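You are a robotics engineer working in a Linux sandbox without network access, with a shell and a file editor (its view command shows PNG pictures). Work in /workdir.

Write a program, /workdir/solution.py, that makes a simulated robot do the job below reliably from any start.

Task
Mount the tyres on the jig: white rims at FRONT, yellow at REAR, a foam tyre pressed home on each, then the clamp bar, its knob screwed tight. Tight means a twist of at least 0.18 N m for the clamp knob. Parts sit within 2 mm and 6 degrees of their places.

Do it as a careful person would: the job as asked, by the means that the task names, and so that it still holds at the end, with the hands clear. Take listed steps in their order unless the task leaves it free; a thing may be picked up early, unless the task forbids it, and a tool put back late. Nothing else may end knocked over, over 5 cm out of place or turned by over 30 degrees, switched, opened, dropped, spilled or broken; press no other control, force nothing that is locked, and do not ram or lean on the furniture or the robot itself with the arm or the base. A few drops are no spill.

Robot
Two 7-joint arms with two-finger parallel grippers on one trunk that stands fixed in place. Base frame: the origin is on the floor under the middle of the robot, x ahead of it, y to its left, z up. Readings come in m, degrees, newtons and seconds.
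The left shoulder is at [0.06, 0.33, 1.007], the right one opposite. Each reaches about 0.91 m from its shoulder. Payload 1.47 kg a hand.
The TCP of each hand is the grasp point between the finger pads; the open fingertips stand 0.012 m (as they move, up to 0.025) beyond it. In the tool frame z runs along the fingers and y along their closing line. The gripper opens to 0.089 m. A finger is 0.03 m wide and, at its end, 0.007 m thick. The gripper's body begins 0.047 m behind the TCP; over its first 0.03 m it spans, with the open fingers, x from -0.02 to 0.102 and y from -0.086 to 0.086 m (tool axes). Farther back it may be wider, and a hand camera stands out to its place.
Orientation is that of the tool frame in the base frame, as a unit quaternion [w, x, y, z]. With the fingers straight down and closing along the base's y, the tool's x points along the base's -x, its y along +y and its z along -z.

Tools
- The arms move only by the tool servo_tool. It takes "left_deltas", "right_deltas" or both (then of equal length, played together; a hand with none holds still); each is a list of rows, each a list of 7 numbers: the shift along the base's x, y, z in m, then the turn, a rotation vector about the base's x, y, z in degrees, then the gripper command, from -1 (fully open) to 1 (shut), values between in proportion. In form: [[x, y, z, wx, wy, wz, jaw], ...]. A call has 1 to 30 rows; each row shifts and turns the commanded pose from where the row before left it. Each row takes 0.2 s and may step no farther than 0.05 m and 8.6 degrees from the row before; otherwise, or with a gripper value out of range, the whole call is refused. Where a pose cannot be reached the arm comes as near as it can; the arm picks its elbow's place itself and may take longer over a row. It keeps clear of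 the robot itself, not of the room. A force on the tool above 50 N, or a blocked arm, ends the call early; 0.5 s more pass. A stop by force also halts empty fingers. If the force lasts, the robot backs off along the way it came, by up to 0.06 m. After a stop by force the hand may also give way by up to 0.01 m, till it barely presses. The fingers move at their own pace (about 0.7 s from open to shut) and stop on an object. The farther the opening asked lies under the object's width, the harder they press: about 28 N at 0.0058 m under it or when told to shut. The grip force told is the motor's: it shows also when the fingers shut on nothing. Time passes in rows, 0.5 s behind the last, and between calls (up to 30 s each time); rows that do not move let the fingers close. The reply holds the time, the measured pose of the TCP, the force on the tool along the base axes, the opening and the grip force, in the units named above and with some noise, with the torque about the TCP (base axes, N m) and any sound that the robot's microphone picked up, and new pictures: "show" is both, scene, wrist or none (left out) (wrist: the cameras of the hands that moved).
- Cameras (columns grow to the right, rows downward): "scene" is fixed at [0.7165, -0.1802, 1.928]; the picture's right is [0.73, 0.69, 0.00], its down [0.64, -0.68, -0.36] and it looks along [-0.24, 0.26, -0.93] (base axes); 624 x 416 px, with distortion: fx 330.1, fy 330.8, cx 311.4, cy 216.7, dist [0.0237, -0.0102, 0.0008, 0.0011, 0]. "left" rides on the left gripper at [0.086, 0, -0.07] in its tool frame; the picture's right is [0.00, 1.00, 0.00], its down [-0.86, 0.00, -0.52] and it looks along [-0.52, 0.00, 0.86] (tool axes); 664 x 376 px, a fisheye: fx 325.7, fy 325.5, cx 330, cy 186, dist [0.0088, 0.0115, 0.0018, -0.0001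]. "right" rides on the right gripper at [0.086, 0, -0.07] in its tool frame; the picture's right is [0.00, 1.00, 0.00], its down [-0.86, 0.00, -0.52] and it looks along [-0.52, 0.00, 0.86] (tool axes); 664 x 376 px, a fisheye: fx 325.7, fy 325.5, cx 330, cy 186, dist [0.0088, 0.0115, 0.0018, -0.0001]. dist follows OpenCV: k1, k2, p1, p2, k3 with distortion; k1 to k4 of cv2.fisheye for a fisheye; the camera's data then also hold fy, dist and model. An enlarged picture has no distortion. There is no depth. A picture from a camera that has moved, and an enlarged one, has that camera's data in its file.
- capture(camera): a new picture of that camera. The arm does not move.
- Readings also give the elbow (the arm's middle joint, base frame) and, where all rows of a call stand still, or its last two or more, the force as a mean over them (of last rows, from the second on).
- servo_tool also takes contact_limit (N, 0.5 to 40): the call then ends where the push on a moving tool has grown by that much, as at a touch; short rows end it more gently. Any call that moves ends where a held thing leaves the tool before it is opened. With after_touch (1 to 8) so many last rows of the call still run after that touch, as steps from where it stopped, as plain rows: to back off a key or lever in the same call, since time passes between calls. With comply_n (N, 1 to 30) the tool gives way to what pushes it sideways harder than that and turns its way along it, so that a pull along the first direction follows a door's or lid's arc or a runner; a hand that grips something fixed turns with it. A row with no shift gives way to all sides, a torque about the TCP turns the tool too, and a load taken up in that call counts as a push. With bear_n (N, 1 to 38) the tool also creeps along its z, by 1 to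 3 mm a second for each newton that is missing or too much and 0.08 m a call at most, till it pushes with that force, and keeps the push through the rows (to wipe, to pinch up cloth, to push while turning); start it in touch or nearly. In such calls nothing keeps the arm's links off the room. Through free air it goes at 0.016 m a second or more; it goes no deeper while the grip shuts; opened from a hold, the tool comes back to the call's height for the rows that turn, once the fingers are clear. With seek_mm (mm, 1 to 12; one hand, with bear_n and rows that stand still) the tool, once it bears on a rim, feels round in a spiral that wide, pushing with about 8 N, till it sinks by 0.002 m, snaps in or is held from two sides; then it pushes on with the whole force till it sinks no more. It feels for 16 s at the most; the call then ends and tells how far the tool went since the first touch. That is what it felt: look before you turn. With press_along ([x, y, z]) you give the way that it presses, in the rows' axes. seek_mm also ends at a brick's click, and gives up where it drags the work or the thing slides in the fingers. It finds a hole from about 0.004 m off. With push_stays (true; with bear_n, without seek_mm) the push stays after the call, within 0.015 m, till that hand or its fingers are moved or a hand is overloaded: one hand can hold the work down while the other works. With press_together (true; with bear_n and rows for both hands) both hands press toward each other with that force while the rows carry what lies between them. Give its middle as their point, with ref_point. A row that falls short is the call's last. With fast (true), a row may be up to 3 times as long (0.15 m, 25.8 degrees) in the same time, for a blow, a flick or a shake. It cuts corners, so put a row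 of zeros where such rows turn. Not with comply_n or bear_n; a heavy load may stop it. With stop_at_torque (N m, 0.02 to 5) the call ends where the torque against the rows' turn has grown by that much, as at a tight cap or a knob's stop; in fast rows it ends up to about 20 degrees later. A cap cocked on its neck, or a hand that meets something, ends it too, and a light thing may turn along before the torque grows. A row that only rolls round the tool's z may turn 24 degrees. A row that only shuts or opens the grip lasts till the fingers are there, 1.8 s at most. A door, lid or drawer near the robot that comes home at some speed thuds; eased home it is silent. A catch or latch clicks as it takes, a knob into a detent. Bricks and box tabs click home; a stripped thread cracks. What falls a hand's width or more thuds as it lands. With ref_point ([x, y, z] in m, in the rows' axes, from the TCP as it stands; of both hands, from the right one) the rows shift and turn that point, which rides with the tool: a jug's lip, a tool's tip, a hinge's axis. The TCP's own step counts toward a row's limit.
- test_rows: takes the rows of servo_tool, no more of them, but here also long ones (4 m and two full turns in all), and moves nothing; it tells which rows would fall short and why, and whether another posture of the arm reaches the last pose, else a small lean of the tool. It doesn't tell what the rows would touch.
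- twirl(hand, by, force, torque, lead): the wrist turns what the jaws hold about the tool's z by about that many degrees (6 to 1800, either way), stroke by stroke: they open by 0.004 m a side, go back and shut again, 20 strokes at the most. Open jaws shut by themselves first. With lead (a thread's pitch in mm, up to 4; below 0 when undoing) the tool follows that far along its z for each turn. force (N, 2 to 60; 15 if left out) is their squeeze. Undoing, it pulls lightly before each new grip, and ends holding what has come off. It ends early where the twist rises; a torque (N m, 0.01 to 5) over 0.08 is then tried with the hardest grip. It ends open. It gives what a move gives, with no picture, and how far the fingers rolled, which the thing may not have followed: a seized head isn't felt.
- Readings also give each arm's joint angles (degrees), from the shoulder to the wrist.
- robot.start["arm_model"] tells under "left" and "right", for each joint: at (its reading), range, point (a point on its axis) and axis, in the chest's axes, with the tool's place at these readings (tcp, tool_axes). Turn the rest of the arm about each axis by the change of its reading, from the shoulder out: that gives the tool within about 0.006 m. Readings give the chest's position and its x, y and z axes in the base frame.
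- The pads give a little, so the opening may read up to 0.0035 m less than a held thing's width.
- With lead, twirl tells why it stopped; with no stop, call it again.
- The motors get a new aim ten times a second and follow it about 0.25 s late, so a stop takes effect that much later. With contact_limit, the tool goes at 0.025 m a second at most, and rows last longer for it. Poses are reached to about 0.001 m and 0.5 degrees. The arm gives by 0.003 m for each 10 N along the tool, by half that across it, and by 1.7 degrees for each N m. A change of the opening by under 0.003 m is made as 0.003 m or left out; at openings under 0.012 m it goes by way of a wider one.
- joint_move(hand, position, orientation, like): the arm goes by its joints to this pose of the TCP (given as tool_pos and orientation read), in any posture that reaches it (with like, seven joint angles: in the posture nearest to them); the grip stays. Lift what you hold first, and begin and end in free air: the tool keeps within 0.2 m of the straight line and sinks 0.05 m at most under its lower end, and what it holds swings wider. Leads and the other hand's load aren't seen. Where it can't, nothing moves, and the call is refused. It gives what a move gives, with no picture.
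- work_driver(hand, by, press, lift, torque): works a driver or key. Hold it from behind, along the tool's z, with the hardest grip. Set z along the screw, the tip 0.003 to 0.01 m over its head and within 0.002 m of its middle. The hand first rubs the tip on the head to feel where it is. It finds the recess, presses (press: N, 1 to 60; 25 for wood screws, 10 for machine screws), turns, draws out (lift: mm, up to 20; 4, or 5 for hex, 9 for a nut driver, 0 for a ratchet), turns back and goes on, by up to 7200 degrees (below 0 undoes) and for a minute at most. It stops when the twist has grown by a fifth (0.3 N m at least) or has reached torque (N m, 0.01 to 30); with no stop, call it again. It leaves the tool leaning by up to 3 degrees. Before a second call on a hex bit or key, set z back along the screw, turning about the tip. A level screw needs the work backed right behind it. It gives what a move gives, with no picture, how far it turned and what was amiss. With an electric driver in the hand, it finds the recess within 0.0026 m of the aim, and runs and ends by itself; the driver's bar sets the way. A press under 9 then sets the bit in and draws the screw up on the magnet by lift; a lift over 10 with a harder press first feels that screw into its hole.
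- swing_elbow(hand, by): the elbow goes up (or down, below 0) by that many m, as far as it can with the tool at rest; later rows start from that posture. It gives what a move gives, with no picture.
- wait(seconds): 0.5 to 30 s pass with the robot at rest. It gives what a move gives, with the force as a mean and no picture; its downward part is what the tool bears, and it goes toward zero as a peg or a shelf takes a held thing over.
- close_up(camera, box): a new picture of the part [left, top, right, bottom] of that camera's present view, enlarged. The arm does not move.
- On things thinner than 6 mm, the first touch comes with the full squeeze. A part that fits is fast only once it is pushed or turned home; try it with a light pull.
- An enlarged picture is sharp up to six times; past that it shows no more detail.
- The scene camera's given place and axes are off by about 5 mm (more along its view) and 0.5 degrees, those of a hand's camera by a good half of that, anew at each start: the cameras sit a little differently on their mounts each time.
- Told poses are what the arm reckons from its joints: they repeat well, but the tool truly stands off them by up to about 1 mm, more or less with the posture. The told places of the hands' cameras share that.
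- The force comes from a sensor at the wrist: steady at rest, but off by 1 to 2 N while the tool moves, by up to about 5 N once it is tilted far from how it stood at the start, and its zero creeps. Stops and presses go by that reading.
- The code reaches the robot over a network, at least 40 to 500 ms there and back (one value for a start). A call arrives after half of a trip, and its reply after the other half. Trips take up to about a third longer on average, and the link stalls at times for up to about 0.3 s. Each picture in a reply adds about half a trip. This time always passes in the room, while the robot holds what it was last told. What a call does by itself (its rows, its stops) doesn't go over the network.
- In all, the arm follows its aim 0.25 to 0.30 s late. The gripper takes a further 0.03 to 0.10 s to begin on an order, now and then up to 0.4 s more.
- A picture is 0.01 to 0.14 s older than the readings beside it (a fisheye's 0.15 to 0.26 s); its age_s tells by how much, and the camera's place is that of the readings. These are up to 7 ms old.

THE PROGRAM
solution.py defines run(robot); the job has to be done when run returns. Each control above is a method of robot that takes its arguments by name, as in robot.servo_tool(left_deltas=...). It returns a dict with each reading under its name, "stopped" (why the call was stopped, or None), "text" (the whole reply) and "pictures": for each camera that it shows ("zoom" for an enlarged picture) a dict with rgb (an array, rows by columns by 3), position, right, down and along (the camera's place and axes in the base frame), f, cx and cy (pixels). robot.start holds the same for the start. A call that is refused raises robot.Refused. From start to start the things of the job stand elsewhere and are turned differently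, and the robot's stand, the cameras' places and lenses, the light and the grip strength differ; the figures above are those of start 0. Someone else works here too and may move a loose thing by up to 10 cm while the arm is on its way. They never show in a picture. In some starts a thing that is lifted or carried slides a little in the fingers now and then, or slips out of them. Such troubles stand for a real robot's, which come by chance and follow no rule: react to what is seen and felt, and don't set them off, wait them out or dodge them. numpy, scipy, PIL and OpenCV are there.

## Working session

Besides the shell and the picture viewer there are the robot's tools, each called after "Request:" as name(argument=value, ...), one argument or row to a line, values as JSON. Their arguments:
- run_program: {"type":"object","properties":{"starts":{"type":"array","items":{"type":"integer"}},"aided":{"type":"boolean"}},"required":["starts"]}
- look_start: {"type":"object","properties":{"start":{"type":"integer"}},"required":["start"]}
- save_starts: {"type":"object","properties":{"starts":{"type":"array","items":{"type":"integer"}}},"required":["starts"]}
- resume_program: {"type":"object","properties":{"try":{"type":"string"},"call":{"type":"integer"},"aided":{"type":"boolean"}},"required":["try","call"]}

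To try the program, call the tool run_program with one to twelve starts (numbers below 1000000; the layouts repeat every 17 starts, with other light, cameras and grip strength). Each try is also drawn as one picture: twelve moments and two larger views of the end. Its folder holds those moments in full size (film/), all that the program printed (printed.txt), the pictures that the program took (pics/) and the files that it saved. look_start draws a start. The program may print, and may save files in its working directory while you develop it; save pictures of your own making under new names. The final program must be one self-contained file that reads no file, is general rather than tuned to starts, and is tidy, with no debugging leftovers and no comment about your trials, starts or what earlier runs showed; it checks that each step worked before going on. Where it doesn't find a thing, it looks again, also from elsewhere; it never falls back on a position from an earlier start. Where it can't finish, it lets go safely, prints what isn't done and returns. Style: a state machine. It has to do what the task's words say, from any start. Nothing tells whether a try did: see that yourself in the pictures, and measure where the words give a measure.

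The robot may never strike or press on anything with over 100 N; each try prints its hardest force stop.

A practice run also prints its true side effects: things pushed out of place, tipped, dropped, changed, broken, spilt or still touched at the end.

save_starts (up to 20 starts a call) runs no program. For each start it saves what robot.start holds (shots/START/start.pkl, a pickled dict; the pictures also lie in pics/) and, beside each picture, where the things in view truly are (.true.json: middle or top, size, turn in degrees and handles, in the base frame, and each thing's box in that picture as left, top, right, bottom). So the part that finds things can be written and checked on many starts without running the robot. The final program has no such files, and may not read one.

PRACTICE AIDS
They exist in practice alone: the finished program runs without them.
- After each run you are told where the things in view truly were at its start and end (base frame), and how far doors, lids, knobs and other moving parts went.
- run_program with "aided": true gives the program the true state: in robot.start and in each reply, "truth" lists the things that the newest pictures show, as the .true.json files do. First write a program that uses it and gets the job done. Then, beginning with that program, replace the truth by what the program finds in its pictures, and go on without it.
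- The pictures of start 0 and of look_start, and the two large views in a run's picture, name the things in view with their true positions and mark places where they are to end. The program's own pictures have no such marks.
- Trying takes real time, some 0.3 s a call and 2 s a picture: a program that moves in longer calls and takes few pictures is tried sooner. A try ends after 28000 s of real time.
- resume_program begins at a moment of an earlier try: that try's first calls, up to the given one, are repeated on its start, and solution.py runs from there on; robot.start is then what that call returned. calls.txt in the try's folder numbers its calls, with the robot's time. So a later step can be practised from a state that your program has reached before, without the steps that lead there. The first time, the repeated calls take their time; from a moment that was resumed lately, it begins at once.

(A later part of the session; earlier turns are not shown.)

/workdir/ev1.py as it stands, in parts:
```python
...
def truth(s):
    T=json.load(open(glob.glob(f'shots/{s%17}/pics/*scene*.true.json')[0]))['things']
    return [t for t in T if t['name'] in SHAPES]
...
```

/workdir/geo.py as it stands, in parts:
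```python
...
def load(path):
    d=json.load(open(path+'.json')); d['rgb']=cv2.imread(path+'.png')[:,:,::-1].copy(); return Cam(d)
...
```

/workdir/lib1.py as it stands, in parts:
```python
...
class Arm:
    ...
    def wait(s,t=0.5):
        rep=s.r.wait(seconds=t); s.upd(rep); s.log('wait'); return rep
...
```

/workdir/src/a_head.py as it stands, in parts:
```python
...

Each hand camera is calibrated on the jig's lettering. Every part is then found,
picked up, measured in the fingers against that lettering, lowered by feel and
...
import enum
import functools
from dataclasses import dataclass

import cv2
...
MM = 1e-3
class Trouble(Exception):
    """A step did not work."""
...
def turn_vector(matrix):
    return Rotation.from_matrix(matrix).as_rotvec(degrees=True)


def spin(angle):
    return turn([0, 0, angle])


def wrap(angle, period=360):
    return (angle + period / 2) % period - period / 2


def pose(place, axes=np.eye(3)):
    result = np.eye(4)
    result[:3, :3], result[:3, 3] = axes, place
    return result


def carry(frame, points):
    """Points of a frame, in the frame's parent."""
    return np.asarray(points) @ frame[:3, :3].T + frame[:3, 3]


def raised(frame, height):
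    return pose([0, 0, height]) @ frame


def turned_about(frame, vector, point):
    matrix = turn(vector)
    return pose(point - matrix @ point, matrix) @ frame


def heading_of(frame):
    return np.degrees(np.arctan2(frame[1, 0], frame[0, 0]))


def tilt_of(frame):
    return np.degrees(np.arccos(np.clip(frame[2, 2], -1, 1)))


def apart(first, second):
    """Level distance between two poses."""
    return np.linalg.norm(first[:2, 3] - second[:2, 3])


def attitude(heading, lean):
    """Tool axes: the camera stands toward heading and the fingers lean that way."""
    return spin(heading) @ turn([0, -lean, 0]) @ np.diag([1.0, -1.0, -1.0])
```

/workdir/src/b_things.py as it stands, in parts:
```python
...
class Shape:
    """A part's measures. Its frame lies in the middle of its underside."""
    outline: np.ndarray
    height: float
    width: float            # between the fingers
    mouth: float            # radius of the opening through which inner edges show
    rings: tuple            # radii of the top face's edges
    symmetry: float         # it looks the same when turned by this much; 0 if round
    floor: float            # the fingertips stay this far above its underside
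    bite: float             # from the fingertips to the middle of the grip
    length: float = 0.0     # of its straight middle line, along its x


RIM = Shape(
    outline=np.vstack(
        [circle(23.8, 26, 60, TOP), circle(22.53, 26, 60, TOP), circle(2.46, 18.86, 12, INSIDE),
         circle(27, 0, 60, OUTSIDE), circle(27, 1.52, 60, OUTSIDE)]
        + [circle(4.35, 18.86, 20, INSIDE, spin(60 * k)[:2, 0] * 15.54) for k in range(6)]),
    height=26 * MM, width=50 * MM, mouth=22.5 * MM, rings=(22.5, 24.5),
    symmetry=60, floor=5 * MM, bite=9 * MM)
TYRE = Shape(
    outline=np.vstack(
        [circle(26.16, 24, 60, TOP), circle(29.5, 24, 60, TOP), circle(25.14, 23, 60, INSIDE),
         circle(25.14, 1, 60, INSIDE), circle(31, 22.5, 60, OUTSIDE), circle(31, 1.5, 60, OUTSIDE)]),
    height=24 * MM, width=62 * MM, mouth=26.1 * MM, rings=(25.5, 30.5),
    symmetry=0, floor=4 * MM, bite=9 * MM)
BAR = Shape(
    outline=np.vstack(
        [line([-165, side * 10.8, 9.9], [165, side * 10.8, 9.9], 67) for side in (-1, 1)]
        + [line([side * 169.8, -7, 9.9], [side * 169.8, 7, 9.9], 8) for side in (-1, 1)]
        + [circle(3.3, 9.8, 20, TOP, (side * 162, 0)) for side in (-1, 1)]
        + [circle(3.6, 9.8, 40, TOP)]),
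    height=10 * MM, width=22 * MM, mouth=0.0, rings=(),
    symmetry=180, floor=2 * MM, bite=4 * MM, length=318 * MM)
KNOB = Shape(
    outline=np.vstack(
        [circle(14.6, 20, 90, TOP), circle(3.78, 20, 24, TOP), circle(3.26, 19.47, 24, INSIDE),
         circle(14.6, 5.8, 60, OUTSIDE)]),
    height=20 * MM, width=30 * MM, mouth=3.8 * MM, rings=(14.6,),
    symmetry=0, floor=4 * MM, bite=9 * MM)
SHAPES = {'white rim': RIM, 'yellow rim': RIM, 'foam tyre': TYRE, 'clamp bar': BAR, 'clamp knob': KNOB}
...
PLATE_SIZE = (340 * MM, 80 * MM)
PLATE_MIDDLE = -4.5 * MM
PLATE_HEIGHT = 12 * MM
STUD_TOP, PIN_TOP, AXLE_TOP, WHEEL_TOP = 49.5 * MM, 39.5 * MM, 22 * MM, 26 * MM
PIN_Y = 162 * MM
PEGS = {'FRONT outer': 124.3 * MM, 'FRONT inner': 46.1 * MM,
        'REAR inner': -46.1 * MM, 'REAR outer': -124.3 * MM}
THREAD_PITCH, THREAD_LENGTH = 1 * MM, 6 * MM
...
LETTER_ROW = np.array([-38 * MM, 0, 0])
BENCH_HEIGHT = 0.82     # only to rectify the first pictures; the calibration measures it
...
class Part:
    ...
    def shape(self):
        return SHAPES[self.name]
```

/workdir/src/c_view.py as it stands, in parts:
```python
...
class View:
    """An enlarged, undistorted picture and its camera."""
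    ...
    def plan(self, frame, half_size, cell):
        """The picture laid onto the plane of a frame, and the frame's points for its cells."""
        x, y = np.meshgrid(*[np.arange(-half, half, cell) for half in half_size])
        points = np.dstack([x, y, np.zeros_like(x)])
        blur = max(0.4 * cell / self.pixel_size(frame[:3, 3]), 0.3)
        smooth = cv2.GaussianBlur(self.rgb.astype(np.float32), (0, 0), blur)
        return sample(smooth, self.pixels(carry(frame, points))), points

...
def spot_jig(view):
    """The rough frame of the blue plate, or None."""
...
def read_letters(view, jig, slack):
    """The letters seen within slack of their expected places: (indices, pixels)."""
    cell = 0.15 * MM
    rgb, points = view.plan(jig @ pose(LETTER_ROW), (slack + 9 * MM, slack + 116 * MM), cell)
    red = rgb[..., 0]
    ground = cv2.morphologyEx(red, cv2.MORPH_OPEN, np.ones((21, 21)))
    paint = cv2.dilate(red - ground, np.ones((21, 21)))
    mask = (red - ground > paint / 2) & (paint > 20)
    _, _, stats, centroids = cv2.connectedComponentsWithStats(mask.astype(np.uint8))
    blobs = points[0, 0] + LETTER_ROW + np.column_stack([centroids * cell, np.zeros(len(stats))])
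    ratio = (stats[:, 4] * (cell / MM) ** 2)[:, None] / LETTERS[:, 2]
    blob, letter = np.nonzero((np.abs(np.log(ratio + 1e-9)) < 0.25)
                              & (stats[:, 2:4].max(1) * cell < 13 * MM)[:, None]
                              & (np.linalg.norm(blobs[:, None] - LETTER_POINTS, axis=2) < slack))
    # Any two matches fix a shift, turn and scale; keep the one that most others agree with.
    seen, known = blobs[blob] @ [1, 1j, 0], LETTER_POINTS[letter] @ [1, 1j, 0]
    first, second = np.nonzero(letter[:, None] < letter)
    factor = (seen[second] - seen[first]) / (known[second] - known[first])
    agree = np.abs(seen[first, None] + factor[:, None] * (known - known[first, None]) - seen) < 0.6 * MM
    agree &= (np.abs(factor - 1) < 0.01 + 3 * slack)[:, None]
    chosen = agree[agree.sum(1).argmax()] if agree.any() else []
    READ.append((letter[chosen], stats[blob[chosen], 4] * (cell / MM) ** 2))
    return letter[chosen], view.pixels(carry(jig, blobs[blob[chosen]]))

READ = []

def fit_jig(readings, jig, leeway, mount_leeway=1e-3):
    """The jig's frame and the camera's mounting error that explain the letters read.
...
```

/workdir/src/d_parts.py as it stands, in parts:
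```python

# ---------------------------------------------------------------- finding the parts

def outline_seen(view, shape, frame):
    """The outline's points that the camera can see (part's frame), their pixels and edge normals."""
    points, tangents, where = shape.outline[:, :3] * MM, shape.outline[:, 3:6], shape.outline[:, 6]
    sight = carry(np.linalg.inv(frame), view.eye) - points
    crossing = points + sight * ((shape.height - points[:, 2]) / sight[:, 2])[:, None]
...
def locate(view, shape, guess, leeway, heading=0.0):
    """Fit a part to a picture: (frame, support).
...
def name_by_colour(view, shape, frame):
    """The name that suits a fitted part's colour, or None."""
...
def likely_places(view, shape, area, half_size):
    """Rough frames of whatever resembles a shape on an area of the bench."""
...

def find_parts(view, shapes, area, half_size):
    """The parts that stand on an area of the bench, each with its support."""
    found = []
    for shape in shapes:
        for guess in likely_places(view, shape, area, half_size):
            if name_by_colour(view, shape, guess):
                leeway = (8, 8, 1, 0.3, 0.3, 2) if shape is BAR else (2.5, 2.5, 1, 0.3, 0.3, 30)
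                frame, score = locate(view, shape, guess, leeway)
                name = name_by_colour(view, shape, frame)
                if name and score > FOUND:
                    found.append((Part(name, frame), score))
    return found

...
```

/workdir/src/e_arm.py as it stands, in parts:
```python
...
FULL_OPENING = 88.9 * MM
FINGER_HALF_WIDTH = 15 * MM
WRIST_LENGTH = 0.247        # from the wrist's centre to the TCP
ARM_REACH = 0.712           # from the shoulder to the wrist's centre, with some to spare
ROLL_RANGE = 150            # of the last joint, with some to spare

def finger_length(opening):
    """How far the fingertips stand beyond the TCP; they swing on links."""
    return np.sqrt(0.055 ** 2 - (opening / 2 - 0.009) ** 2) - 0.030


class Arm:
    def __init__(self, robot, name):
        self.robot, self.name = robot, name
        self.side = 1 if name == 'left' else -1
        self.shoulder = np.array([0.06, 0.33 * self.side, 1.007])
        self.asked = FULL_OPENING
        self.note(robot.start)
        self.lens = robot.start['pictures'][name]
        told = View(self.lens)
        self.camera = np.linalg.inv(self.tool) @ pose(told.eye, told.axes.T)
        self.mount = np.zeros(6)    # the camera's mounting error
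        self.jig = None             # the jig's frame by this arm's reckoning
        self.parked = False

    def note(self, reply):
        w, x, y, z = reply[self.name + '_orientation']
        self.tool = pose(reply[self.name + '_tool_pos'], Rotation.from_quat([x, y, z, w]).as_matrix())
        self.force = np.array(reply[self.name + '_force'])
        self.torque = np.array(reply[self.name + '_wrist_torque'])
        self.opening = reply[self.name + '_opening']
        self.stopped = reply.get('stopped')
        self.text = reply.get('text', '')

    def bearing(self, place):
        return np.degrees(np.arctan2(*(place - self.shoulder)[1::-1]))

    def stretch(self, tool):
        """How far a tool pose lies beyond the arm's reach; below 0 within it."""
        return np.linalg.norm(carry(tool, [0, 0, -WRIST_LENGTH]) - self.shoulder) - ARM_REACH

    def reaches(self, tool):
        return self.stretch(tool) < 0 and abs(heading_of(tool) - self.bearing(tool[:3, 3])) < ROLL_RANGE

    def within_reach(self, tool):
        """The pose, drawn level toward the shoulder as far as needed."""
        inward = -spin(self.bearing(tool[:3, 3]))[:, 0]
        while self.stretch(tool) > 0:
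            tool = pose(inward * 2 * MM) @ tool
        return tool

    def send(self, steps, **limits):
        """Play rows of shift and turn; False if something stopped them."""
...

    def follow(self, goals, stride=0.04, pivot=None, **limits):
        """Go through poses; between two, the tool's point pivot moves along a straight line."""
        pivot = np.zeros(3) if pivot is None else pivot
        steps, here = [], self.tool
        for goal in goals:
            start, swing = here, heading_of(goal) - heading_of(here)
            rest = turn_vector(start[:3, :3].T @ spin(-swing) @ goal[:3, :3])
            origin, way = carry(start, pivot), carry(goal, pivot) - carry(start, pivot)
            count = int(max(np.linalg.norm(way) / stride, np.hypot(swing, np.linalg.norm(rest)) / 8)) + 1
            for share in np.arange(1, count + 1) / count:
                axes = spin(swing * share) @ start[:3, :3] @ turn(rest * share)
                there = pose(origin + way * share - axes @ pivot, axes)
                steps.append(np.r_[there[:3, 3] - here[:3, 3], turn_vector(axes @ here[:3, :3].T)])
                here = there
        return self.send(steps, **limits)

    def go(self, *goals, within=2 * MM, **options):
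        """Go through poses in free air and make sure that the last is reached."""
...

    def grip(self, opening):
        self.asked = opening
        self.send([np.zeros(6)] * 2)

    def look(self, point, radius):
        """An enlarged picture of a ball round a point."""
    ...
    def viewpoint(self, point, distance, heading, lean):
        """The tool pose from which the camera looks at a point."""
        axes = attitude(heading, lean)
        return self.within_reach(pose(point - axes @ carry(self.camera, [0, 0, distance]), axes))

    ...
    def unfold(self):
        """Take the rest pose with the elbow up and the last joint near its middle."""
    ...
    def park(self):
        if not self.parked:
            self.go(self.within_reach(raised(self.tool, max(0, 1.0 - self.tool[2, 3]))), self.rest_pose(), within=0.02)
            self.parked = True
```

```bash
cd /workdir && python3 - <<'EOF'
import re
def sub(path, old, new):
    s=open(path).read(); assert s.count(old)==1,(path,old,s.count(old)); open(path,'w').write(s.replace(old,new))
sub('src/c_view.py',"    READ.append((letter[chosen], stats[blob[chosen], 4] * (cell / MM) ** 2))\n","")
sub('src/c_view.py',"\nREAD = []\n","\n")
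s=open('src/d_parts.py').read()
s=s[:s.index('def find_parts')]+'''def find_parts(view, shapes, area, half_size):
    """The parts that stand on an area of the bench. Of two in one place the earlier shape wins."""
    found = []
    for shape in shapes:
        fits = [locate(view, shape, guess, (9, 9, 1, 0.3, 0.3, 2 if shape is BAR else 30))
                for guess in likely_places(view, shape, area, half_size) if name_by_colour(view, shape, guess)]
        for frame, score in sorted(fits, key=lambda fit: -fit[1]):
            part = Part(name_by_colour(view, shape, frame), frame)
            if part.name and score > WELL_SEEN and not any(part.overlaps(other) for other in found):
                found.append(part)
    return found
'''
s=s.replace('''# ---------------------------------------------------------------- finding the parts
''','''# ---------------------------------------------------------------- finding the parts

WELL_SEEN = 0.7     # support that proves a part to be there
STILL_SEEN = 0.55   # and that which confirms one that is expected

''')
open('src/d_parts.py','w').write(s)
sub('src/b_things.py','''        return SHAPES[self.name]
''','''        return SHAPES[self.name]

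    def overlaps(self, other):
        return apart(self.frame, other.frame) < 0.35 * (self.shape.width + other.shape.width)
''')
sub('src/b_things.py','''    length: float = 0.0     # of its straight middle line, along its x
''','''    grips: tuple            # shifts of the grip (mm), the best first
    length: float = 0.0     # of its straight middle line, along its x
''')
sub('src/b_things.py','symmetry=60, floor=5 * MM, bite=9 * MM)','symmetry=60, floor=5 * MM, bite=9 * MM, grips=((0, 0, 0), (0, 0, 9)))')
sub('src/b_things.py','''(25.5, 30.5),
    symmetry=0, floor=4 * MM, bite=9 * MM)''','''(25.5, 30.5),
    symmetry=0, floor=4 * MM, bite=9 * MM, grips=((0, 0, 0), (0, 0, 10)))''')
sub('src/b_things.py','''(14.6,),
    symmetry=0, floor=4 * MM, bite=9 * MM)''','''(14.6,),
    symmetry=0, floor=4 * MM, bite=9 * MM, grips=((0, 0, 0), (0, 0, 9)))''')
sub('src/b_things.py','bite=4 * MM, length=318 * MM)','bite=4 * MM, length=318 * MM,\n    grips=((0, 0, 0), (30, 0, 0), (-30, 0, 0), (55, 0, 0), (-55, 0, 0)))')
sub('src/a_head.py','import functools\n','import functools\nimport itertools\n')
EOF
cat > src/f_plan.py <<'EOF'

# ---------------------------------------------------------------- planning

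PLAY = 8 * MM                       # the fingers open this much wider than a part
TRAVEL_HEIGHT = STUD_TOP + 12 * MM  # of carried parts, above the plate
CROWDED_FROM = 0.14                 # this far behind the jig other things may stand


@dataclass(frozen=True)
class Step:
    name: str
    where: str
    y: float
    seat: float     # height of the part's underside above the plate when it is seated,
    entry: float    # and when it first meets the jig

    def frame(self, jig):
        return jig @ pose([0, self.y, self.seat], spin(90))

    def __str__(self):
        return f'{self.name} on the {self.where}'


STEPS = (
    [Step('white rim' if y > 0 else 'yellow rim', f'{peg} peg', y, 0, AXLE_TOP) for peg, y in PEGS.items()]
    + [Step('foam tyre', f'{peg} rim', y, 1.5 * MM, WHEEL_TOP) for peg, y in PEGS.items()]
    + [Step('clamp bar', 'wheels', 0, WHEEL_TOP, STUD_TOP),
       Step('clamp knob', 'stud', 0, WHEEL_TOP + BAR.height + THREAD_LENGTH, STUD_TOP)])


@dataclass
class Plan:
    cost: float
    arm: Arm
    part: Part
    pick: np.ndarray    # the tool as it takes the part,
    place: np.ndarray   # and as it leaves it


def aligned(frame, like, symmetry):
    """A part's frame, turned as near to the heading of another as its symmetry allows."""
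    angle = heading_of(np.linalg.inv(frame) @ like)
    return frame @ pose([0, 0, 0], spin(angle - wrap(angle, symmetry) if symmetry else angle))


def grip_pose(shape, heading, lean):
    """The tool in the frame of the part that it holds."""
    axes = attitude(heading, lean)
    middle = shape.floor - shape.bite * axes[2, 2] + FINGER_HALF_WIDTH * axes[2, 0]
    return pose([0, 0, middle] - axes[:, 2] * (finger_length(shape.width) - shape.bite), axes)


def hand_points(opening):
    """Points on the fingers, knuckles, body and camera, in the tool's frame."""
    inner, tip = opening / 2 / MM, finger_length(opening) / MM
    pieces = [(np.linspace(-15, 15, 5), (inner, inner + 8.5), tip - np.linspace(0, 40, 5)),
              ((-15, 0, 15), [inner + 17], [tip - 42]),
              ((-20, 20), np.linspace(0, inner + 42, 4), [-47]),
              ((60, 102), (0, 45), [-47])]
    half = np.array([point for piece in pieces for point in itertools.product(*piece)]) * MM
    return np.vstack([half, half * [1, -1, 1]])


def obstacles(jig, parts):
    """Upright rounded blocks: the frame on top, the half size of the core, the radius round it."""
    blocks = [(jig @ pose([PLATE_MIDDLE, 0, 0]), (PLATE_SIZE[1] / 2, PLATE_SIZE[0] / 2), 0)]
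    posts = [(0, STUD_TOP), (PIN_Y, PIN_TOP), (-PIN_Y, PIN_TOP)] + [(y, AXLE_TOP) for y in PEGS.values()]
    blocks += [(jig @ pose([0, y, top]), (0, 0), 4 * MM) for y, top in posts]
    return blocks + [(part.frame @ pose([0, 0, part.shape.height]), (part.shape.length / 2, 0), part.shape.width / 2)
                     for part in parts]


def clearance(points, blocks):
    """For each cloud of points, its distance from the nearest block."""
    least = np.inf
    for frame, half_size, radius in blocks:
        local = carry(np.linalg.inv(frame), points)
        beyond = np.abs(local[..., :2]) - half_size
        level = np.linalg.norm(np.maximum(beyond, 0), axis=-1) + np.minimum(beyond.max(-1), 0) - radius
        least = np.minimum(least, np.maximum(level, local[..., 2]).min(-1))
    return least


def pose_costs(arm, tools, opening, blocks, lift):
    """How awkward each tool pose is; infinite where the arm can't take it and lift from it."""
    points = np.array([carry(tool, hand_points(opening)) for tool in tools])
    room = clearance(points, blocks) / MM
    overhang = (points[..., 0].max(1) - arm.jig[0, 3] - CROWDED_FROM) / MM
    costs = np.maximum(8 - room, 0) ** 2 / 8 + 10 * (room < 1.5) + np.maximum(overhang, 0) / 5
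    return np.where([arm.reaches(tool) and arm.reaches(raised(tool, lift)) for tool in tools], costs, np.inf)


def plan_move(arm, part, target, others):
    """The least awkward way for an arm to bring a part to a target frame."""
    shape, blocks = part.shape, obstacles(arm.jig, others)
    source = aligned(part.frame, target, shape.symmetry)
    turns = np.arange(0, 360, 180 if shape.length else 7.5)
    unsuited = (turns[:, None] - turns) % (360 if shape.length else shape.symmetry or 7.5) != 0
    inward = arm.jig[:3, 3] - target[:3, 3] - [0, 10 * MM * arm.side, 0]
    best = Plan(np.inf, arm, part, None, None)
    for lean, shift in itertools.product(range(0, 41, 10), shape.grips):
        base_cost = lean / 8 + np.linalg.norm(shift) ** 0.5
        if base_cost >= best.cost:
            continue
        grips = np.array([pose(np.array(shift) * MM) @ grip_pose(shape, t, lean) for t in turns])
        picks, places = source @ grips, target @ grips
        pick_costs, place_costs = (
            pose_costs(arm, frame @ grips, shape.width + PLAY, blocks, arm.jig[2, 3] + TRAVEL_HEIGHT - frame[2, 3])
            for frame in (source, target))
        # With the camera toward the jig's middle the lettering shows beside the part.
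        place_costs += 1 - places[:, 1, 0] * np.sign(inward[1])
        swings = np.subtract.outer(*[[heading_of(tool) for tool in tools] for tools in (picks, places)])
        costs = base_cost + pick_costs[:, None] + place_costs + np.abs(swings) / 200
        costs[unsuited] = np.inf
        i, j = np.unravel_index(costs.argmin(), costs.shape)
        cost = costs[i, j] + np.linalg.norm(source[:3, 3] - arm.shoulder) + np.linalg.norm(target[:3, 3] - arm.shoulder)
        if cost < best.cost:
            best = Plan(cost, arm, part, picks[i], places[j])
    return best
EOF
python3 - <<'EOF'
def sub(path, old, new):
    s=open(path).read(); assert s.count(old)==1,(path,old,s.count(old)); open(path,'w').write(s.replace(old,new))
p='/workdir/src/e_arm.py'
sub(p,"ARM_REACH = 0.712           # from the shoulder to the wrist's centre, with some to spare","ARM_REACH = 0.718           # from the shoulder to the wrist's centre")
sub(p,'''        return self.stretch(tool) < 0 and abs(heading_of(tool) - self.bearing(tool[:3, 3])) < ROLL_RANGE
''','''        """Whether the arm takes a tool pose with room left for corrections."""
        headings = heading_of(tool) - np.array([0, self.bearing(tool[:3, 3])])
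        return self.stretch(tool) < -8 * MM and np.abs(headings).max() < ROLL_RANGE
''')
sub(p,"there = pose(origin + way * share - axes @ pivot, axes)","there = self.within_reach(pose(origin + way * share - axes @ pivot, axes))")
EOF
cat src/a_head.py src/b_things.py src/c_view.py src/d_parts.py src/e_arm.py src/f_plan.py > solution.py
cat > ev2.py <<'EOF'
from ev1 import *
class R: pass
import json
for s in range(17):
    st=pickle.load(open(f'shots/{s}/start.pkl','rb')); r=R(); r.start=st
    arms=[Arm(r,'left'),Arm(r,'right')]
    T=json.load(open(glob.glob(f'shots/{s}/pics/*scene*.true.json')[0]))
    if s==0: print([k for k in T], [t['name'] for t in T['things']])
    T=truth(s)
    pic=st['pictures']['scene']; j=spot_jig(View(pic))
    j=pose([round((j[0,3]-0.535)/0.05)*0.05+0.535, round((j[1,3]+0.07)/0.05)*0.05-0.07,0.832])
    for a in arms: a.jig=j
    loose=[Part(t['name'],pose([*t['centre'][:2],0.82],spin(t['yaw']))) for t in T]; done=[]
    out=[]; t0=time.time()
    for step in STEPS:
        tg=step.frame(j)
        P=min((plan_move(a,p,tg,[q for q in loose+done if q is not p]) for a in arms for p in loose if p.name==step.name),key=lambda p:p.cost)
        if P.pick is None: out.append('NONE'); continue
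        B=obstacles(j,[q for q in loose+done if q is not P.part]); H=hand_points(P.part.shape.width+PLAY)
        c=[clearance(carry(t,H),B)*1e3 for t in (P.pick,P.place)]
        ov=(carry(P.pick,H)[:,0].max()-j[0,3])*1e3
        out.append(f"{P.arm.name[0]}{180-tilt_of(P.pick):.0f} {heading_of(P.pick):.0f}>{heading_of(P.place):.0f} c{c[0]:.0f},{c[1]:.0f}"+(f' OV{ov:.0f}' if ov>140 else '')+f' [{P.cost:.0f}]')
        loose.remove(P.part); done.append(Part(step.name,tg))
    print(s,j[:2,3]*1e3,f'{time.time()-t0:.0f}s',' | '.join(out))
EOF
python3 ev2.py
```

```text
['time_s', 'things'] ['white rim', 'white rim', 'yellow rim', 'yellow rim', 'clamp bar', 'foam tyre', 'foam tyre', 'foam tyre', 'foam tyre', 'clamp knob']
0 [685.  80.] 5s l0 -96>-90 c49,6 [2] | l0 -61>-90 c10,6 [2] | l10 36>60 c75,6 [3] | l10 25>-45 c9,6 [5] | l10 -90>-90 c14,7 [3] | l20 -90>-90 c47,7 [4] | r10 75>75 c59,7 [3] | r0 90>90 c20,7 [1] | l0 -92>-90 c24,4 [4] | l0 -90>-90 c20,11 [1]
1 [635. 130.] 5s l0 -88>-90 c18,6 [2] | l0 -78>-53 c35,6 [2] | l0 76>90 c30,6 [2] | l0 96>90 c138,6 [2] | l0 -90>-90 c30,7 [1] | l10 -38>-53 c11,7 [3] | r10 90>90 c25,7 [3] | r0 90>90 c71,7 [1] | l0 -90>-90 c72,4 [4] | l10 -0>-75 c2,11 OV142 [7]
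2 [635.  80.] 4s l0 -114>-90 c42,6 [2] | l0 -80>-98 c11,6 [2] | l0 86>90 c8,6 [2] | l0 103>90 c83,6 [2] | l0 -90>-90 c24,7 [1] | l10 -60>-75 c11,7 [3] | r0 90>90 c45,7 [1] | r0 90>90 c85,7 [1] | l0 -91>-90 c54,4 [4] | l0 -22>-75 c9,11 [1]
3 [585.  80.] 4s l0 -97>-90 c17,6 [1] | l0 -78>-90 c23,6 [2] | l0 119>90 c44,6 [2] | l0 65>90 c147,6 [2] | l0 -90>-90 c18,7 [1] | l20 -90>-90 c39,7 [4] | r0 90>90 c47,7 [1] | r0 90>90 c20,7 [1] | l0 -89>-90 c31,4 [4] | l0 -90>-90 c34,11 [1]
4 [635. 130.] 4s l0 -118>-90 c49,6 [2] | l0 -74>-98 c8,6 [2] | l0 90>90 c59,6 [1] | l0 77>90 c119,6 [2] | l0 -90>-90 c37,7 [1] | l10 -90>-90 c46,7 [3] | r10 90>90 c58,7 [3] | r0 90>90 c66,7 [1] | l0 -94>-90 c53,4 [4] | l0 -90>-90 c13,11 [1]
5 [535. -70.] 3s l0 -120>-90 c39,6 [1] | l0 -12>-60 c11,6 [2] | l0 65>90 c43,6 [2] | r20 83>90 c97,6 [4] | r0 -90>-90 c16,7 [1] | r0 -90>-90 c24,7 [1] | r0 90>90 c19,7 [1] | r0 90>90 c97,7 [1] | r0 90>90 c26,4 [4] | r0 90>90 c17,11 [1]
6 [635. -20.] 4s l0 -79>-90 c49,6 [2] | l0 -84>-90 c23,6 [2] | r0 86>82 c7,6 [2] | l20 -55>-45 c97,6 [6] | l20 -90>-90 c41,7 [4] | r0 -90>-90 c47,7 [1] | r0 90>90 c47,7 [1] | r0 90>90 c20,7 [1] | r0 92>90 c30,4 [4] | r0 90>90 c9,11 [1]
7 [585. -20.] 3s l0 -120>-90 c49,6 [1] | l0 -106>-90 c23,6 [2] | l0 97>90 c40,6 [2] | l10 -25>-45 c71,6 [5] | r0 -90>-90 c13,7 [1] | r0 -90>-90 c10,7 [1] | r0 90>90 c20,7 [1] | r0 90>90 c67,7 [1] | l0 -89>-90 c33,4 [4] | l0 -90>-90 c24,11 [1]
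8 [585. 130.] 4s l0 -74>-90 c41,6 [1] | l0 -100>-90 c22,6 [2] | l0 80>90 c12,6 [1] | l0 119>90 c107,6 [2] | l0 -90>-90 c22,7 [1] | l0 -90>-90 c21,7 [1] | r0 90>90 c41,7 [1] | r0 90>90 c74,7 [1] | l0 -87>-90 c41,4 [4] | l0 -90>-90 c9,11 [1]
9 [585. -20.] 3s l0 -113>-90 c37,6 [2] | l0 -81>-90 c22,6 [2] | l0 82>90 c29,6 [2] | l10 -23>-45 c109,6 [5] | r0 -90>-90 c47,7 [1] | r0 -90>-90 c49,7 [1] | r0 90>90 c20,7 [1] | r0 15>75 c12,7 [1] | r0 93>90 c54,4 [4] | l0 -15>-75 c10,11 [2]
10 [735.  80.] 6s l0 -98>-90 c49,6 [2] | l10 -67>-83 c19,6 [3] | l20 -48>-53 c56,6 [6] | l20 -71>-45 c26,6 [6] | l10 -90>-90 c37,7 [3] | l30 -83>-83 c56,7 [6] | r20 60>60 c51,7 [4] | r10 45>45 c32,7 [3] | l20 -91>-90 c31,5 [5] | l10 -90>-68 c9,11 [3]
11 [685. 130.] 5s l0 -86>-90 c23,6 [2] | l0 -117>-90 c31,6 [2] | l0 75>90 c19,6 [2] | l10 23>45 c72,4 [5] | l0 -90>-90 c47,7 [1] | l20 -83>-83 c25,7 [4] | r20 75>75 c69,7 [4] | r10 90>90 c19,7 [3] | l0 -89>-90 c54,4 [4] | l0 -22>-75 c8,11 [2]
12 [535.  30.] 3s l0 -115>-90 c49,6 [1] | l0 -84>-113 c9,6 [2] | l0 97>90 c11,6 [1] | l0 85>90 c117,6 [2] | r0 -90>-90 c44,7 [1] | r0 -90>-90 c38,7 [1] | r0 90>90 c47,7 [1] | r0 90>90 c20,7 [1] | l0 -89>-90 c62,4 [4] | l0 -90>-90 c8,11 [1]
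13 [635.  30.] 4s l0 -106>-90 c46,6 [2] | l0 -79>-90 c23,6 [2] | l0 104>90 c112,6 [2] | r10 3>105 c10,6 [4] | l0 -8>-75 c12,7 [2] | l20 -83>-83 c31,7 [4] | r0 60>60 c47,7 [1] | r0 90>90 c20,7 [1] | l0 -88>-90 c54,4 [4] | l0 -0>-75 c5,11 [3]
14 [635.  80.] 4s l0 -103>-90 c22,6 [1] | l0 -82>-90 c23,6 [2] | l0 98>90 c41,6 [2] | l0 107>90 c24,6 [2] | l0 -90>-90 c47,7 [1] | l20 -90>-90 c42,7 [4] | r0 90>90 c47,7 [1] | r0 90>90 c20,7 [1] | l0 -93>-90 c54,4 [4] | l0 -15>-75 c10,11 [2]
15 [685.  30.] 5s l0 -119>-90 c30,6 [2] | l0 -100>-90 c23,6 [2] | r20 79>82 c22,6 [4] | l20 -34>-45 c71,6 [6] | l10 -68>-75 c10,7 [3] | r20 52>52 c46,7 [6] | r10 90>90 c18,7 [3] | r0 90>90 c50,7 [1] | l10 -91>-90 c55,4 [4] | l10 -90>-90 c8,11 [3]
16 [585. -20.] 3s l0 -89>-90 c49,6 [1] | l0 -67>-90 c17,6 [2] | l0 107>90 c9,6 [2] | l10 -61>-53 c78,6 [5] | r0 -90>-90 c46,7 [1] | r0 -90>-90 c47,7 [1] | r0 90>90 c107,7 [1] | r0 22>75 c11,7 [1] | l0 -91>-90 c9,4 [4] | l0 -90>-90 c38,11 [1]
```

```bash
cd /workdir && cat > sub.py <<'EOF'
def sub(path, old, new):
    path='/workdir/src/'+path
    s=open(path).read(); assert s.count(old)==1,(path,old,s.count(old)); open(path,'w').write(s.replace(old,new))
EOF
python3 - <<'EOF'
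from sub import sub
sub('f_plan.py','''    pick: np.ndarray    # the tool as it takes the part,
    place: np.ndarray   # and as it leaves it
''','''    grip: np.ndarray    # the tool in the part's frame
    goal: np.ndarray    # the part's frame when it is let go
''')
sub('f_plan.py','''            best = Plan(cost, arm, part, picks[i], places[j])
''','''            grip = np.linalg.inv(part.frame) @ picks[i]
            best = Plan(cost, arm, part, grip, places[j] @ np.linalg.inv(grip))
''')
sub('e_arm.py','''        self.parked = False

    def note''','''        self.parked = False

    def note''')
sub('e_arm.py','''        self.asked = FULL_OPENING
''','''        self.asked = FULL_OPENING
        self.snaps = 0
''')
sub('e_arm.py','''        self.text = reply.get('text', '')
''','''        self.snaps += 'snap' in reply.get('text', '').partition('heard:')[2]
''')
sub('e_arm.py','def follow(self, goals, stride=0.04, pivot=None, **limits):','def follow(self, goals, stride=0.04, sweep=8, pivot=None, **limits):')
sub('e_arm.py','np.linalg.norm(rest)) / 8))','np.linalg.norm(rest)) / sweep))')
sub('e_arm.py','''    def grip(self, opening):
        self.asked = opening
        self.send([np.zeros(6)] * 2)
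''','''    def bear(self, force):
        """Move up or down till the upward force on the tool is about this."""
        for _ in range(4):
            missing = force - self.force[2]
            if abs(missing) < 1.5:
                return
            rows = int(abs(missing) / 3) + 1
            self.send([np.r_[0, 0, -missing / STIFFNESS / rows, 0, 0, 0]] * rows)

    def twist(self, axis, readings):
        """The mean torque on the tool about an upright axis."""
        total = 0
        for _ in range(readings):
            self.note(self.robot.wait(seconds=0.5))
            total += self.torque[2] + np.cross(self.tool[:3, 3] - axis, self.force)[2]
        return total / readings

    def grip(self, opening):
        self.asked = opening
        self.send([np.zeros(6)] * 2)

    def holds(self, width):
        return self.asked < width and abs(self.opening - width) < 4 * MM
''')
sub('e_arm.py','''

def finger_length''','''STIFFNESS = 1.7 / MM        # upright, in newtons


def finger_length''')
EOF
sed -i 's/^ROLL_RANGE = 150 .*STIFFNESS/XX/' src/e_arm.py; sed -n 1,16p src/e_arm.py
cat > src/g_job.py <<'EOF'

# ---------------------------------------------------------------- the job

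SQUEEZE = 12 * MM       # the fingers are asked to close this far under a part's width
TIGHT = 0.27            # N m; the task asks for 0.18
MOST_SETBACKS = 25


class State(enum.Enum):
    """Each state is a method of Job that returns the next state."""
    FIND_JIG = 'find_jig'
    CALIBRATE = 'calibrate'
    SURVEY = 'survey'
    CHOOSE = 'choose'
    APPROACH = 'approach'
    GRASP = 'grasp'
    CARRY = 'carry'
    SEAT = 'seat'
    PRESS = 'press'
    SCREW = 'screw'
    RELEASE = 'release'
    CHECK = 'check'
    RECOVER = 'recover'
    FINISH = 'finish'
    END = None


class Job:
    def __init__(self, robot):
        self.robot = robot
        self.arms = [Arm(robot, 'left'), Arm(robot, 'right')]
        self.to_do = list(STEPS)
        self.loose, self.mounted = [], []
        self.jig_guesses = self.guess_jig()
        self.rough_jig = None
        self.plan = None
        self.held = None        # the part's frame in the tool's
        self.goal = None        # the plan's goal as seen from the hand's present posture
        self.unloaded = 0.0     # the upward force on the tool before the part touched
        self.setbacks = 0

    def run(self):
        state = State.FIND_JIG
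        while state is not State.END:
            try:
                state = getattr(self, state.value)()
            except (Trouble, self.robot.Refused) as trouble:
                print(f'{state.name}: {trouble}')
                self.setbacks += 1
                if self.setbacks > MOST_SETBACKS:
                    state = State.FINISH
                else:
                    state = State.FIND_JIG if self.arms[-1].jig is None else State.RECOVER

    # ---- helpers

    def use(self, arm):
        for other in self.arms:
            if other is not arm:
                other.park()
        return arm

    def arm_near(self, point):
        return self.use(min(self.arms, key=lambda arm: np.linalg.norm(point - arm.shoulder)))

    def guess_jig(self):
        """Rough frames of the jig, from the scene camera first and then from the hands."""
        def overviews():
            height, width = self.robot.start['pictures']['scene']['rgb'].shape[:2]
            yield View(self.robot.close_up(camera='scene', box=[0, 0, width, height])['pictures']['zoom'])
            for y in (0.05, -0.05, 0.3, -0.3):
                point = np.array([0.55, y, BENCH_HEIGHT])
                arm = self.arm_near(point)
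                arm.go(arm.viewpoint(point, 0.45, 0, 31), within=0.01)
                yield arm.look(point, 1)

        for arm in self.arms:
            arm.unfold()
        for view in overviews():
            jig = spot_jig(view)
            if jig is not None:
                yield jig
                yield jig @ pose([2 * PLATE_MIDDLE, 0, 0], spin(180))

    def record(self, parts):
        """Enter parts in the list of loose ones; True if any was not known to be there."""
        news = False
        for part in parts:
            known = [other for other in self.loose if other.overlaps(part)]
            if any(other.overlaps(part) for other in self.mounted) or any(
                    other.name == part.name and apart(other.frame, part.frame) < 6 * MM for other in known):
                continue
            self.loose = [other for other in self.loose if other not in known] + [part]
            news = True
        return news

    def missing(self):
        """The names of the parts still needed whose places are not all known."""
        needed, known = [step.name for step in self.to_do], [part.name for part in self.loose]
        return [name for name in SHAPES if known.count(name) < needed.count(name)]

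    def above(self, part_frame, grip):
        """The tool that holds a part so, lifted to where things travel."""
        height = self.plan.arm.jig[2, 3] + TRAVEL_HEIGHT - part_frame[2, 3]
        return self.plan.arm.within_reach(raised(part_frame @ grip, max(height, 0)))

    def travel(self, tool):
        """Bring the hand to a pose, doing the turn on the near side of the jig."""
        arm = self.plan.arm
        near = [pose([min(0, arm.jig[0, 3] - end[0, 3]), 0, 0]) @ end for end in (arm.tool, tool)]
        arm.go(*near, tool)

    def sight(self, guess, leeway):
        """Look at the part in question: its frame (None if it isn't there) and the picture."""
        arm, shape = self.plan.arm, self.plan.part.shape
        view = arm.look(carry(guess, [0, 0, shape.height / 2]), 0.13)
        frame, score = locate(view, shape, guess, leeway, heading_of(arm.tool))
        return frame if score > STILL_SEEN else None, view

    def sight_goal(self, view):
        """Take the goal from the lettering in this picture, so that the arm's own errors drop out."""
        jig = self.plan.arm.jig
        letters, pixels = read_letters(view, jig, 4 * MM)
        if len(letters) >= 3:
            self.goal = fit_jig([(view, letters, pixels)], jig, 1)[0] @ np.linalg.inv(jig) @ self.plan.goal

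    def measure_held(self):
        """See how the part sits in the fingers and where its goal lies."""
        arm = self.plan.arm
        frame, view = self.sight(arm.tool @ self.held, (7, 1.5, 7, 1.5, 7, 3))
        if frame is None or not arm.holds(self.plan.part.shape.width):
            raise Trouble(f'the {self.plan.part.name} is not in the fingers as it was taken')
        self.held = np.linalg.inv(arm.tool) @ frame
        self.sight_goal(view)

    def gap(self):
        """How far the held part stands above its goal."""
        return (self.plan.arm.tool @ self.held)[2, 3] - self.goal[2, 3]

    def let_go(self):
        arm = self.plan.arm
        arm.grip(self.plan.part.shape.width + PLAY)
        arm.go(self.above(arm.tool @ np.linalg.inv(self.plan.grip), self.plan.grip), within=5 * MM)

    # ---- states

    def find_jig(self):
        self.rough_jig = next(self.jig_guesses, None)
        return State.FINISH if self.rough_jig is None else State.CALIBRATE

    def calibrate(self):
        """Each arm reads the jig's lettering from several sides."""
        for arm in self.arms:
            self.use(arm)
            arm.mount, arm.jig, readings = np.zeros(6), None, []
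            for y, heading, lean in ((0, -60, 31), (0.04, -90, 0), (0.05, 0, 0), (0.04, 90, 0),
                                     (0.03, 60, 31), (-0.05, -70, 15)):
                point = carry(self.rough_jig, LETTER_ROW) + [0, y * arm.side, 0]
                arm.go(arm.viewpoint(point, 0.22, heading * arm.side, lean), within=0.01)
                view = arm.look(point, 0.13)
                letters, pixels = read_letters(view, self.rough_jig, 10 * MM if readings else 25 * MM)
                if len(letters) >= 5:
                    readings.append((view, letters, pixels))
                    self.rough_jig, mount, miss = fit_jig(readings, self.rough_jig, 20, 3)
            if len(readings) < 4 or miss > 0.4:
                raise Trouble("the jig's lettering can't be read")
            arm.jig, arm.mount = self.rough_jig, mount
        return State.SURVEY

    def survey(self):
        """Look over the bench, beginning where the hand last worked, till all parts are known."""
        bench = raised(self.arms[0].jig, -PLATE_HEIGHT)[:3, 3]
        last = self.plan.arm.tool[1, 3] - bench[1] if self.plan else -0.2
        for x, row in ((-0.1, (0, 0.28, -0.28)), (-0.02, (0.14, -0.14, 0.42, -0.42)), (-0.18, (0, 0.2, -0.2))):
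            for y in sorted(row, key=lambda y: abs(y - last)):
                if not self.missing():
                    return State.CHOOSE
                point = bench + [x, y, 0]
                arm = self.arm_near(point)
                arm.go(arm.viewpoint(point, 0.42, 0, 31), within=0.01)
                area = pose([bench[0], point[1], arm.jig[2, 3] - PLATE_HEIGHT])
                self.record(find_parts(arm.look(point, 1), (RIM, TYRE, KNOB, BAR), area, (0.26, 0.3)))
        if any(part.name == self.to_do[0].name for part in self.loose):
            return State.CHOOSE
        print(f'no loose {self.to_do[0].name} is to be found')
        return State.FINISH

    def choose(self):
        step = self.to_do[0]
        plans = [plan_move(arm, part, step.frame(arm.jig),
                           [other for other in self.loose + self.mounted if other is not part])
                 for arm in self.arms for part in self.loose if part.name == step.name]
        if not plans:
            return State.SURVEY
        best = min(plans, key=lambda plan: plan.cost)
        if best.grip is None:
            print(f'no arm can bring the {step}')
            return State.FINISH
        self.plan = best
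        return State.APPROACH

    def approach(self):
        """Hover over the part and see whether it and its neighbours still lie as known."""
        arm, part = self.use(self.plan.arm), self.plan.part
        arm.asked = part.shape.width + PLAY
        self.travel(self.above(part.frame, self.plan.grip))
        frame, view = self.sight(part.frame, (7, 7, 2, 0.5, 0.5, 3))
        if frame is None:
            self.loose.remove(part)
        else:
            part.frame = frame
        area = pose([*part.frame[:2, 3], arm.jig[2, 3] - PLATE_HEIGHT])
        news = self.record(find_parts(view, (RIM, TYRE, KNOB), area, (0.15, 0.15)))
        if self.missing():
            return State.SURVEY
        return State.CHOOSE if news or frame is None else State.GRASP

    def grasp(self):
        arm, part, grip = self.plan.arm, self.plan.part, self.plan.grip
        arm.go(self.above(part.frame, grip), within=1 * MM)
        if not arm.follow([part.frame @ grip], stride=5 * MM, contact_limit=6):
            raise Trouble(f'the fingers met something on the way to the {part.name}')
        frame, _ = self.sight(part.frame, (4, 4, 2, 0.5, 0.5, 2))
        if frame is None:
            raise Trouble(f'the {part.name} is not between the fingers')
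        arm.grip(part.shape.width - SQUEEZE)
        if not arm.holds(part.shape.width):
            raise Trouble(f'the fingers did not close on the {part.name}')
        self.held = np.linalg.inv(arm.tool) @ frame
        self.goal = self.plan.goal
        return State.CARRY

    def carry(self):
        arm, part = self.plan.arm, self.plan.part
        arm.go(self.above(part.frame, self.plan.grip), within=5 * MM)
        self.travel(self.above(self.goal, self.plan.grip))
        self.measure_held()
        return State.SEAT

    def seat(self):
        """Aim from just above and lower by feel; where the part catches, lift and aim a little aside."""
        arm, step = self.plan.arm, self.to_do[0]
        hover = step.entry - step.seat + 4 * MM

        def tool(height, aside=(0, 0)):
            return pose([*np.multiply(aside, MM), height]) @ self.goal @ np.linalg.inv(self.held)

        for aside in ((0, 0), (0, 0), (1, 0), (-1, 0), (0, 1), (0, -1)):
            arm.go(tool(hover), within=1 * MM, stride=0.015)
            self.measure_held()
            arm.go(tool(hover, aside), within=0.3 * MM)
            self.unloaded = arm.force[2]
            arm.follow([tool(-4 * MM, aside)], stride=2.5 * MM, contact_limit=7)
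            if not arm.holds(self.plan.part.shape.width):
                raise Trouble(f'the {step.name} left the fingers')
            if self.gap() < (3.5 if step.name == 'foam tyre' else 2.2) * MM:
                return {'foam tyre': State.PRESS, 'clamp knob': State.SCREW}.get(step.name, State.RELEASE)
            arm.bear(self.unloaded)
        arm.go(tool(hover), within=1 * MM)
        raise Trouble(f'the {step.name} does not go down')

    def press(self):
        """Push the tyre home; harder if its snap was not heard."""
        arm = self.plan.arm
        arm.bear(self.unloaded + 15)
        if arm.snaps == 0:
            arm.bear(self.unloaded + 28)
        if self.gap() > 2.2 * MM:
            raise Trouble('the tyre stands proud of its rim')
        return State.RELEASE

    def screw(self):
        """Turn the knob clockwise about the stud, stroke by stroke, till the twist is TIGHT."""
        arm = self.plan.arm
        arm.bear(self.unloaded + 3)
        start, axis = arm.tool, (arm.tool @ self.held)[:3, 3]
        pivot = carry(np.linalg.inv(start), axis)

        def tool(angle, turned):
            return raised(turned_about(start, [0, 0, angle], axis), -min(THREAD_PITCH * turned / 360, THREAD_LENGTH))

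        def limit(way):
            angles = itertools.takewhile(lambda angle: arm.reaches(tool(angle, 0)) and abs(heading_of(start) + angle) < 170,
                                         range(0, 330 * way, 5 * way))
            return [0, *angles][-1]

        first, last = limit(1), limit(-1)
        angle = turned = twist = 0
        zero = arm.twist(axis, 2)
        while twist < TIGHT:
            if turned > 360 * (THREAD_LENGTH / THREAD_PITCH + 3):
                raise Trouble('the knob does not get tight')
            if angle - last < 10:
                arm.grip(KNOB.width + PLAY)
                arm.go(tool(first, turned), within=0.4 * MM, pivot=pivot)
                angle, zero = first, arm.twist(axis, 2)
                arm.grip(KNOB.width - SQUEEZE)
                if not arm.holds(KNOB.width):
                    raise Trouble('the fingers did not close on the knob')
            stroke = angle - last if twist < 0.1 else 7
            nearly_down = turned + stroke > 360 * (THREAD_LENGTH / THREAD_PITCH - 0.3)
            arm.follow([tool(angle - stroke, turned + stroke)], sweep=4 if nearly_down else 8, pivot=pivot,
                       stop_at_torque=0.2)
            reached = heading_of(arm.tool) - heading_of(start)
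            angle, turned = reached, turned + max(angle - reached, 1)
            twist = arm.twist(axis, 6) - zero if nearly_down or arm.stopped else 0
        self.plan.goal = raised(self.plan.goal, -THREAD_LENGTH)
        self.goal = raised(self.goal, -THREAD_LENGTH)
        return State.RELEASE

    def release(self):
        arm = self.plan.arm
        if self.to_do[0].name != 'clamp knob':
            arm.bear(self.unloaded + 2)
        self.let_go()
        return State.CHECK

    def check(self):
        """See that the part has stayed where it belongs."""
        part = self.plan.part
        frame, view = self.sight(self.goal, (3, 3, 5, 0.5, 0.5, 3))
        self.sight_goal(view)
        if frame is None or apart(frame, self.goal) > 2.5 * MM or frame[2, 3] - self.goal[2, 3] > 2.5 * MM:
            raise Trouble(f'the {part.name} is not seen in its place')
        part.frame = self.plan.goal
        self.loose.remove(part)
        self.mounted.append(part)
        self.to_do.pop(0)
        self.plan.arm.snaps = 0
        return State.CHOOSE if self.to_do else State.FINISH

    def put_back(self):
        """If a part is in the hand, stand it where it was taken."""
        arm, part = self.plan.arm, self.plan.part
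        if arm.holds(part.shape.width):
            arm.go(self.above(arm.tool @ self.held, np.linalg.inv(self.held)), within=5 * MM)
            self.travel(self.above(part.frame, self.plan.grip))
            arm.follow([raised(part.frame @ self.plan.grip, -4 * MM)], stride=3 * MM, contact_limit=5)
        self.let_go()

    def recover(self):
        if self.plan:
            self.put_back()
            self.loose = [part for part in self.loose if part is not self.plan.part]
        return State.SURVEY

    def finish(self):
        """Leave with empty hands and tell what is left."""
        moves = [arm.park for arm in self.arms]
        if self.plan and self.plan.arm.holds(self.plan.part.shape.width):
            moves.insert(0, self.put_back)
        for move in moves:
            try:
                move()
            except (Trouble, self.robot.Refused) as trouble:
                print(f'FINISH: {trouble}')
        print('Not done: ' + '; '.join(map(str, self.to_do)) if self.to_do else 'All parts are mounted.')
        return State.END


def run(robot):
    Job(robot).run()
EOF
cat > src/x_debug.py <<'EOF'


# ======== development logging ========
np.set_printoptions(precision=1, suppress=True, linewidth=200)
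_T = [0.0]; _N = [0]; _truth = []
def _wrap(cls, name, after=None, before=None):
    old = getattr(cls, name) if not isinstance(cls, dict) else cls[name]
    def new(*a, **k):
        if before: before(*a, **k)
        r = old(*a, **k)
        if after: after(r, *a, **k)
        return r
    if isinstance(cls, dict): cls[name] = new
    else: setattr(cls, name, new)
def _ang(f): return np.array([np.degrees(np.arcsin(-f[1, 2])), np.degrees(np.arcsin(f[0, 2])), heading_of(f)])
def _note(r, a, reply):
    _T[0] = reply['time_s']
    known = ('time_s', 'left_', 'right_', 'chest', 'left joints', 'right joints')
    extra = [l for l in reply.get('text', '').split('\n') if l and not l.startswith(known)]
    if _T[0] > 0:
        print(f"     {_T[0]:.1f} {a.name[0]} {a.tool[:3,3]*1e3} h{heading_of(a.tool):.1f} l{180-tilt_of(a.tool):.1f} F{a.force} Tz{a.torque[2]:.2f} op{a.opening*1e3:.1f} g{reply[a.name+'_finger_force']}", a.stopped or '', extra or '')
_wrap(Arm, 'note', _note)
for _s in State:
    if _s.value:
        _wrap(Job, _s.value, before=lambda j, _s=_s: print(f'{_T[0]:.0f} ## {_s.name} {j.to_do[0] if j.to_do else ""}'))
def _plan(r, j):
    p = j.plan
    if p and r is State.APPROACH:
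        print(f'  PLAN {p.arm.name} cost {p.cost:.1f} part {p.part.frame[:3,3]*1e3} lean {180-tilt_of(p.grip):.0f} h {heading_of(p.part.frame@p.grip):.0f}>{heading_of(p.goal@p.grip):.0f}')
_wrap(Job, 'choose', _plan)
_wrap(Job, 'calibrate', lambda r, j: [print('  CAL', a.name, a.jig[:3, 3] * 1e3, f'{heading_of(a.jig):.2f}', np.round(a.mount, 2).tolist()) for a in j.arms])
_wrap(Job, 'survey', lambda r, j: print('  LOOSE', [(p.name, (p.frame[:3, 3] * 1e3).round().tolist()) for p in j.loose]))
_last = [None]
_wrap(globals(), 'locate', lambda r, *a, **k: _last.__setitem__(0, r))
def _sight(r, j, guess, leeway):
    f, s = _last[0]
    print(f'  SIGHT {j.plan.part.name} {s:.2f} at {f[:3,3]*1e3} ang {_ang(f)} d {(f[:3,3]-guess[:3,3])*1e3} {turn_vector(f[:3,:3]@guess[:3,:3].T)}')
_wrap(Job, 'sight', _sight)
_wrap(globals(), 'read_letters', lambda r, *a: _N.__setitem__(0, len(r[0])))
_wrap(Job, 'sight_goal', lambda r, j, v: print(f'  GOAL n{_N[0]} {(j.goal[:3,3]-j.plan.goal[:3,3])*1e3} {wrap(heading_of(j.goal)-heading_of(j.plan.goal)):.2f}'))
_wrap(Job, 'gap', lambda r, j: print(f'  GAP {j.plan.part.name} {r*1e3:.1f} off {((j.plan.arm.tool@j.held)[:2,3]-j.goal[:2,3])*1e3} snaps {j.plan.arm.snaps}'))
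_wrap(Arm, 'twist', lambda r, a, ax, n: print(f'  TWIST {r:.3f} ({n})'))
EOF
cat > mk.sh <<'EOF'
#!/bin/bash
cd /workdir/src
cat a_head.py b_things.py c_view.py d_parts.py e_arm.py f_plan.py g_job.py > ../solution.py
[ "$1" = final ] || cat x_debug.py >> ../solution.py
cd .. && python3 -c "import solution" && wc -l solution.py
EOF
chmod +x mk.sh; ./mk.sh
```

```text
# ---------------------------------------------------------------- the arms

FULL_OPENING = 88.9 * MM
FINGER_HALF_WIDTH = 15 * MM
WRIST_LENGTH = 0.247        # from the wrist's centre to the TCP
ARM_REACH = 0.718           # from the shoulder to the wrist's centre
ROLL_RANGE = 150            # of the last joint, with some to spare
STIFFNESS = 1.7 / MM        # upright, in newtons


def finger_length(opening):
    """How far the fingertips stand beyond the TCP; they swing on links."""
    return np.sqrt(0.055 ** 2 - (opening / 2 - 0.009) ** 2) - 0.030


1146 solution.py
```

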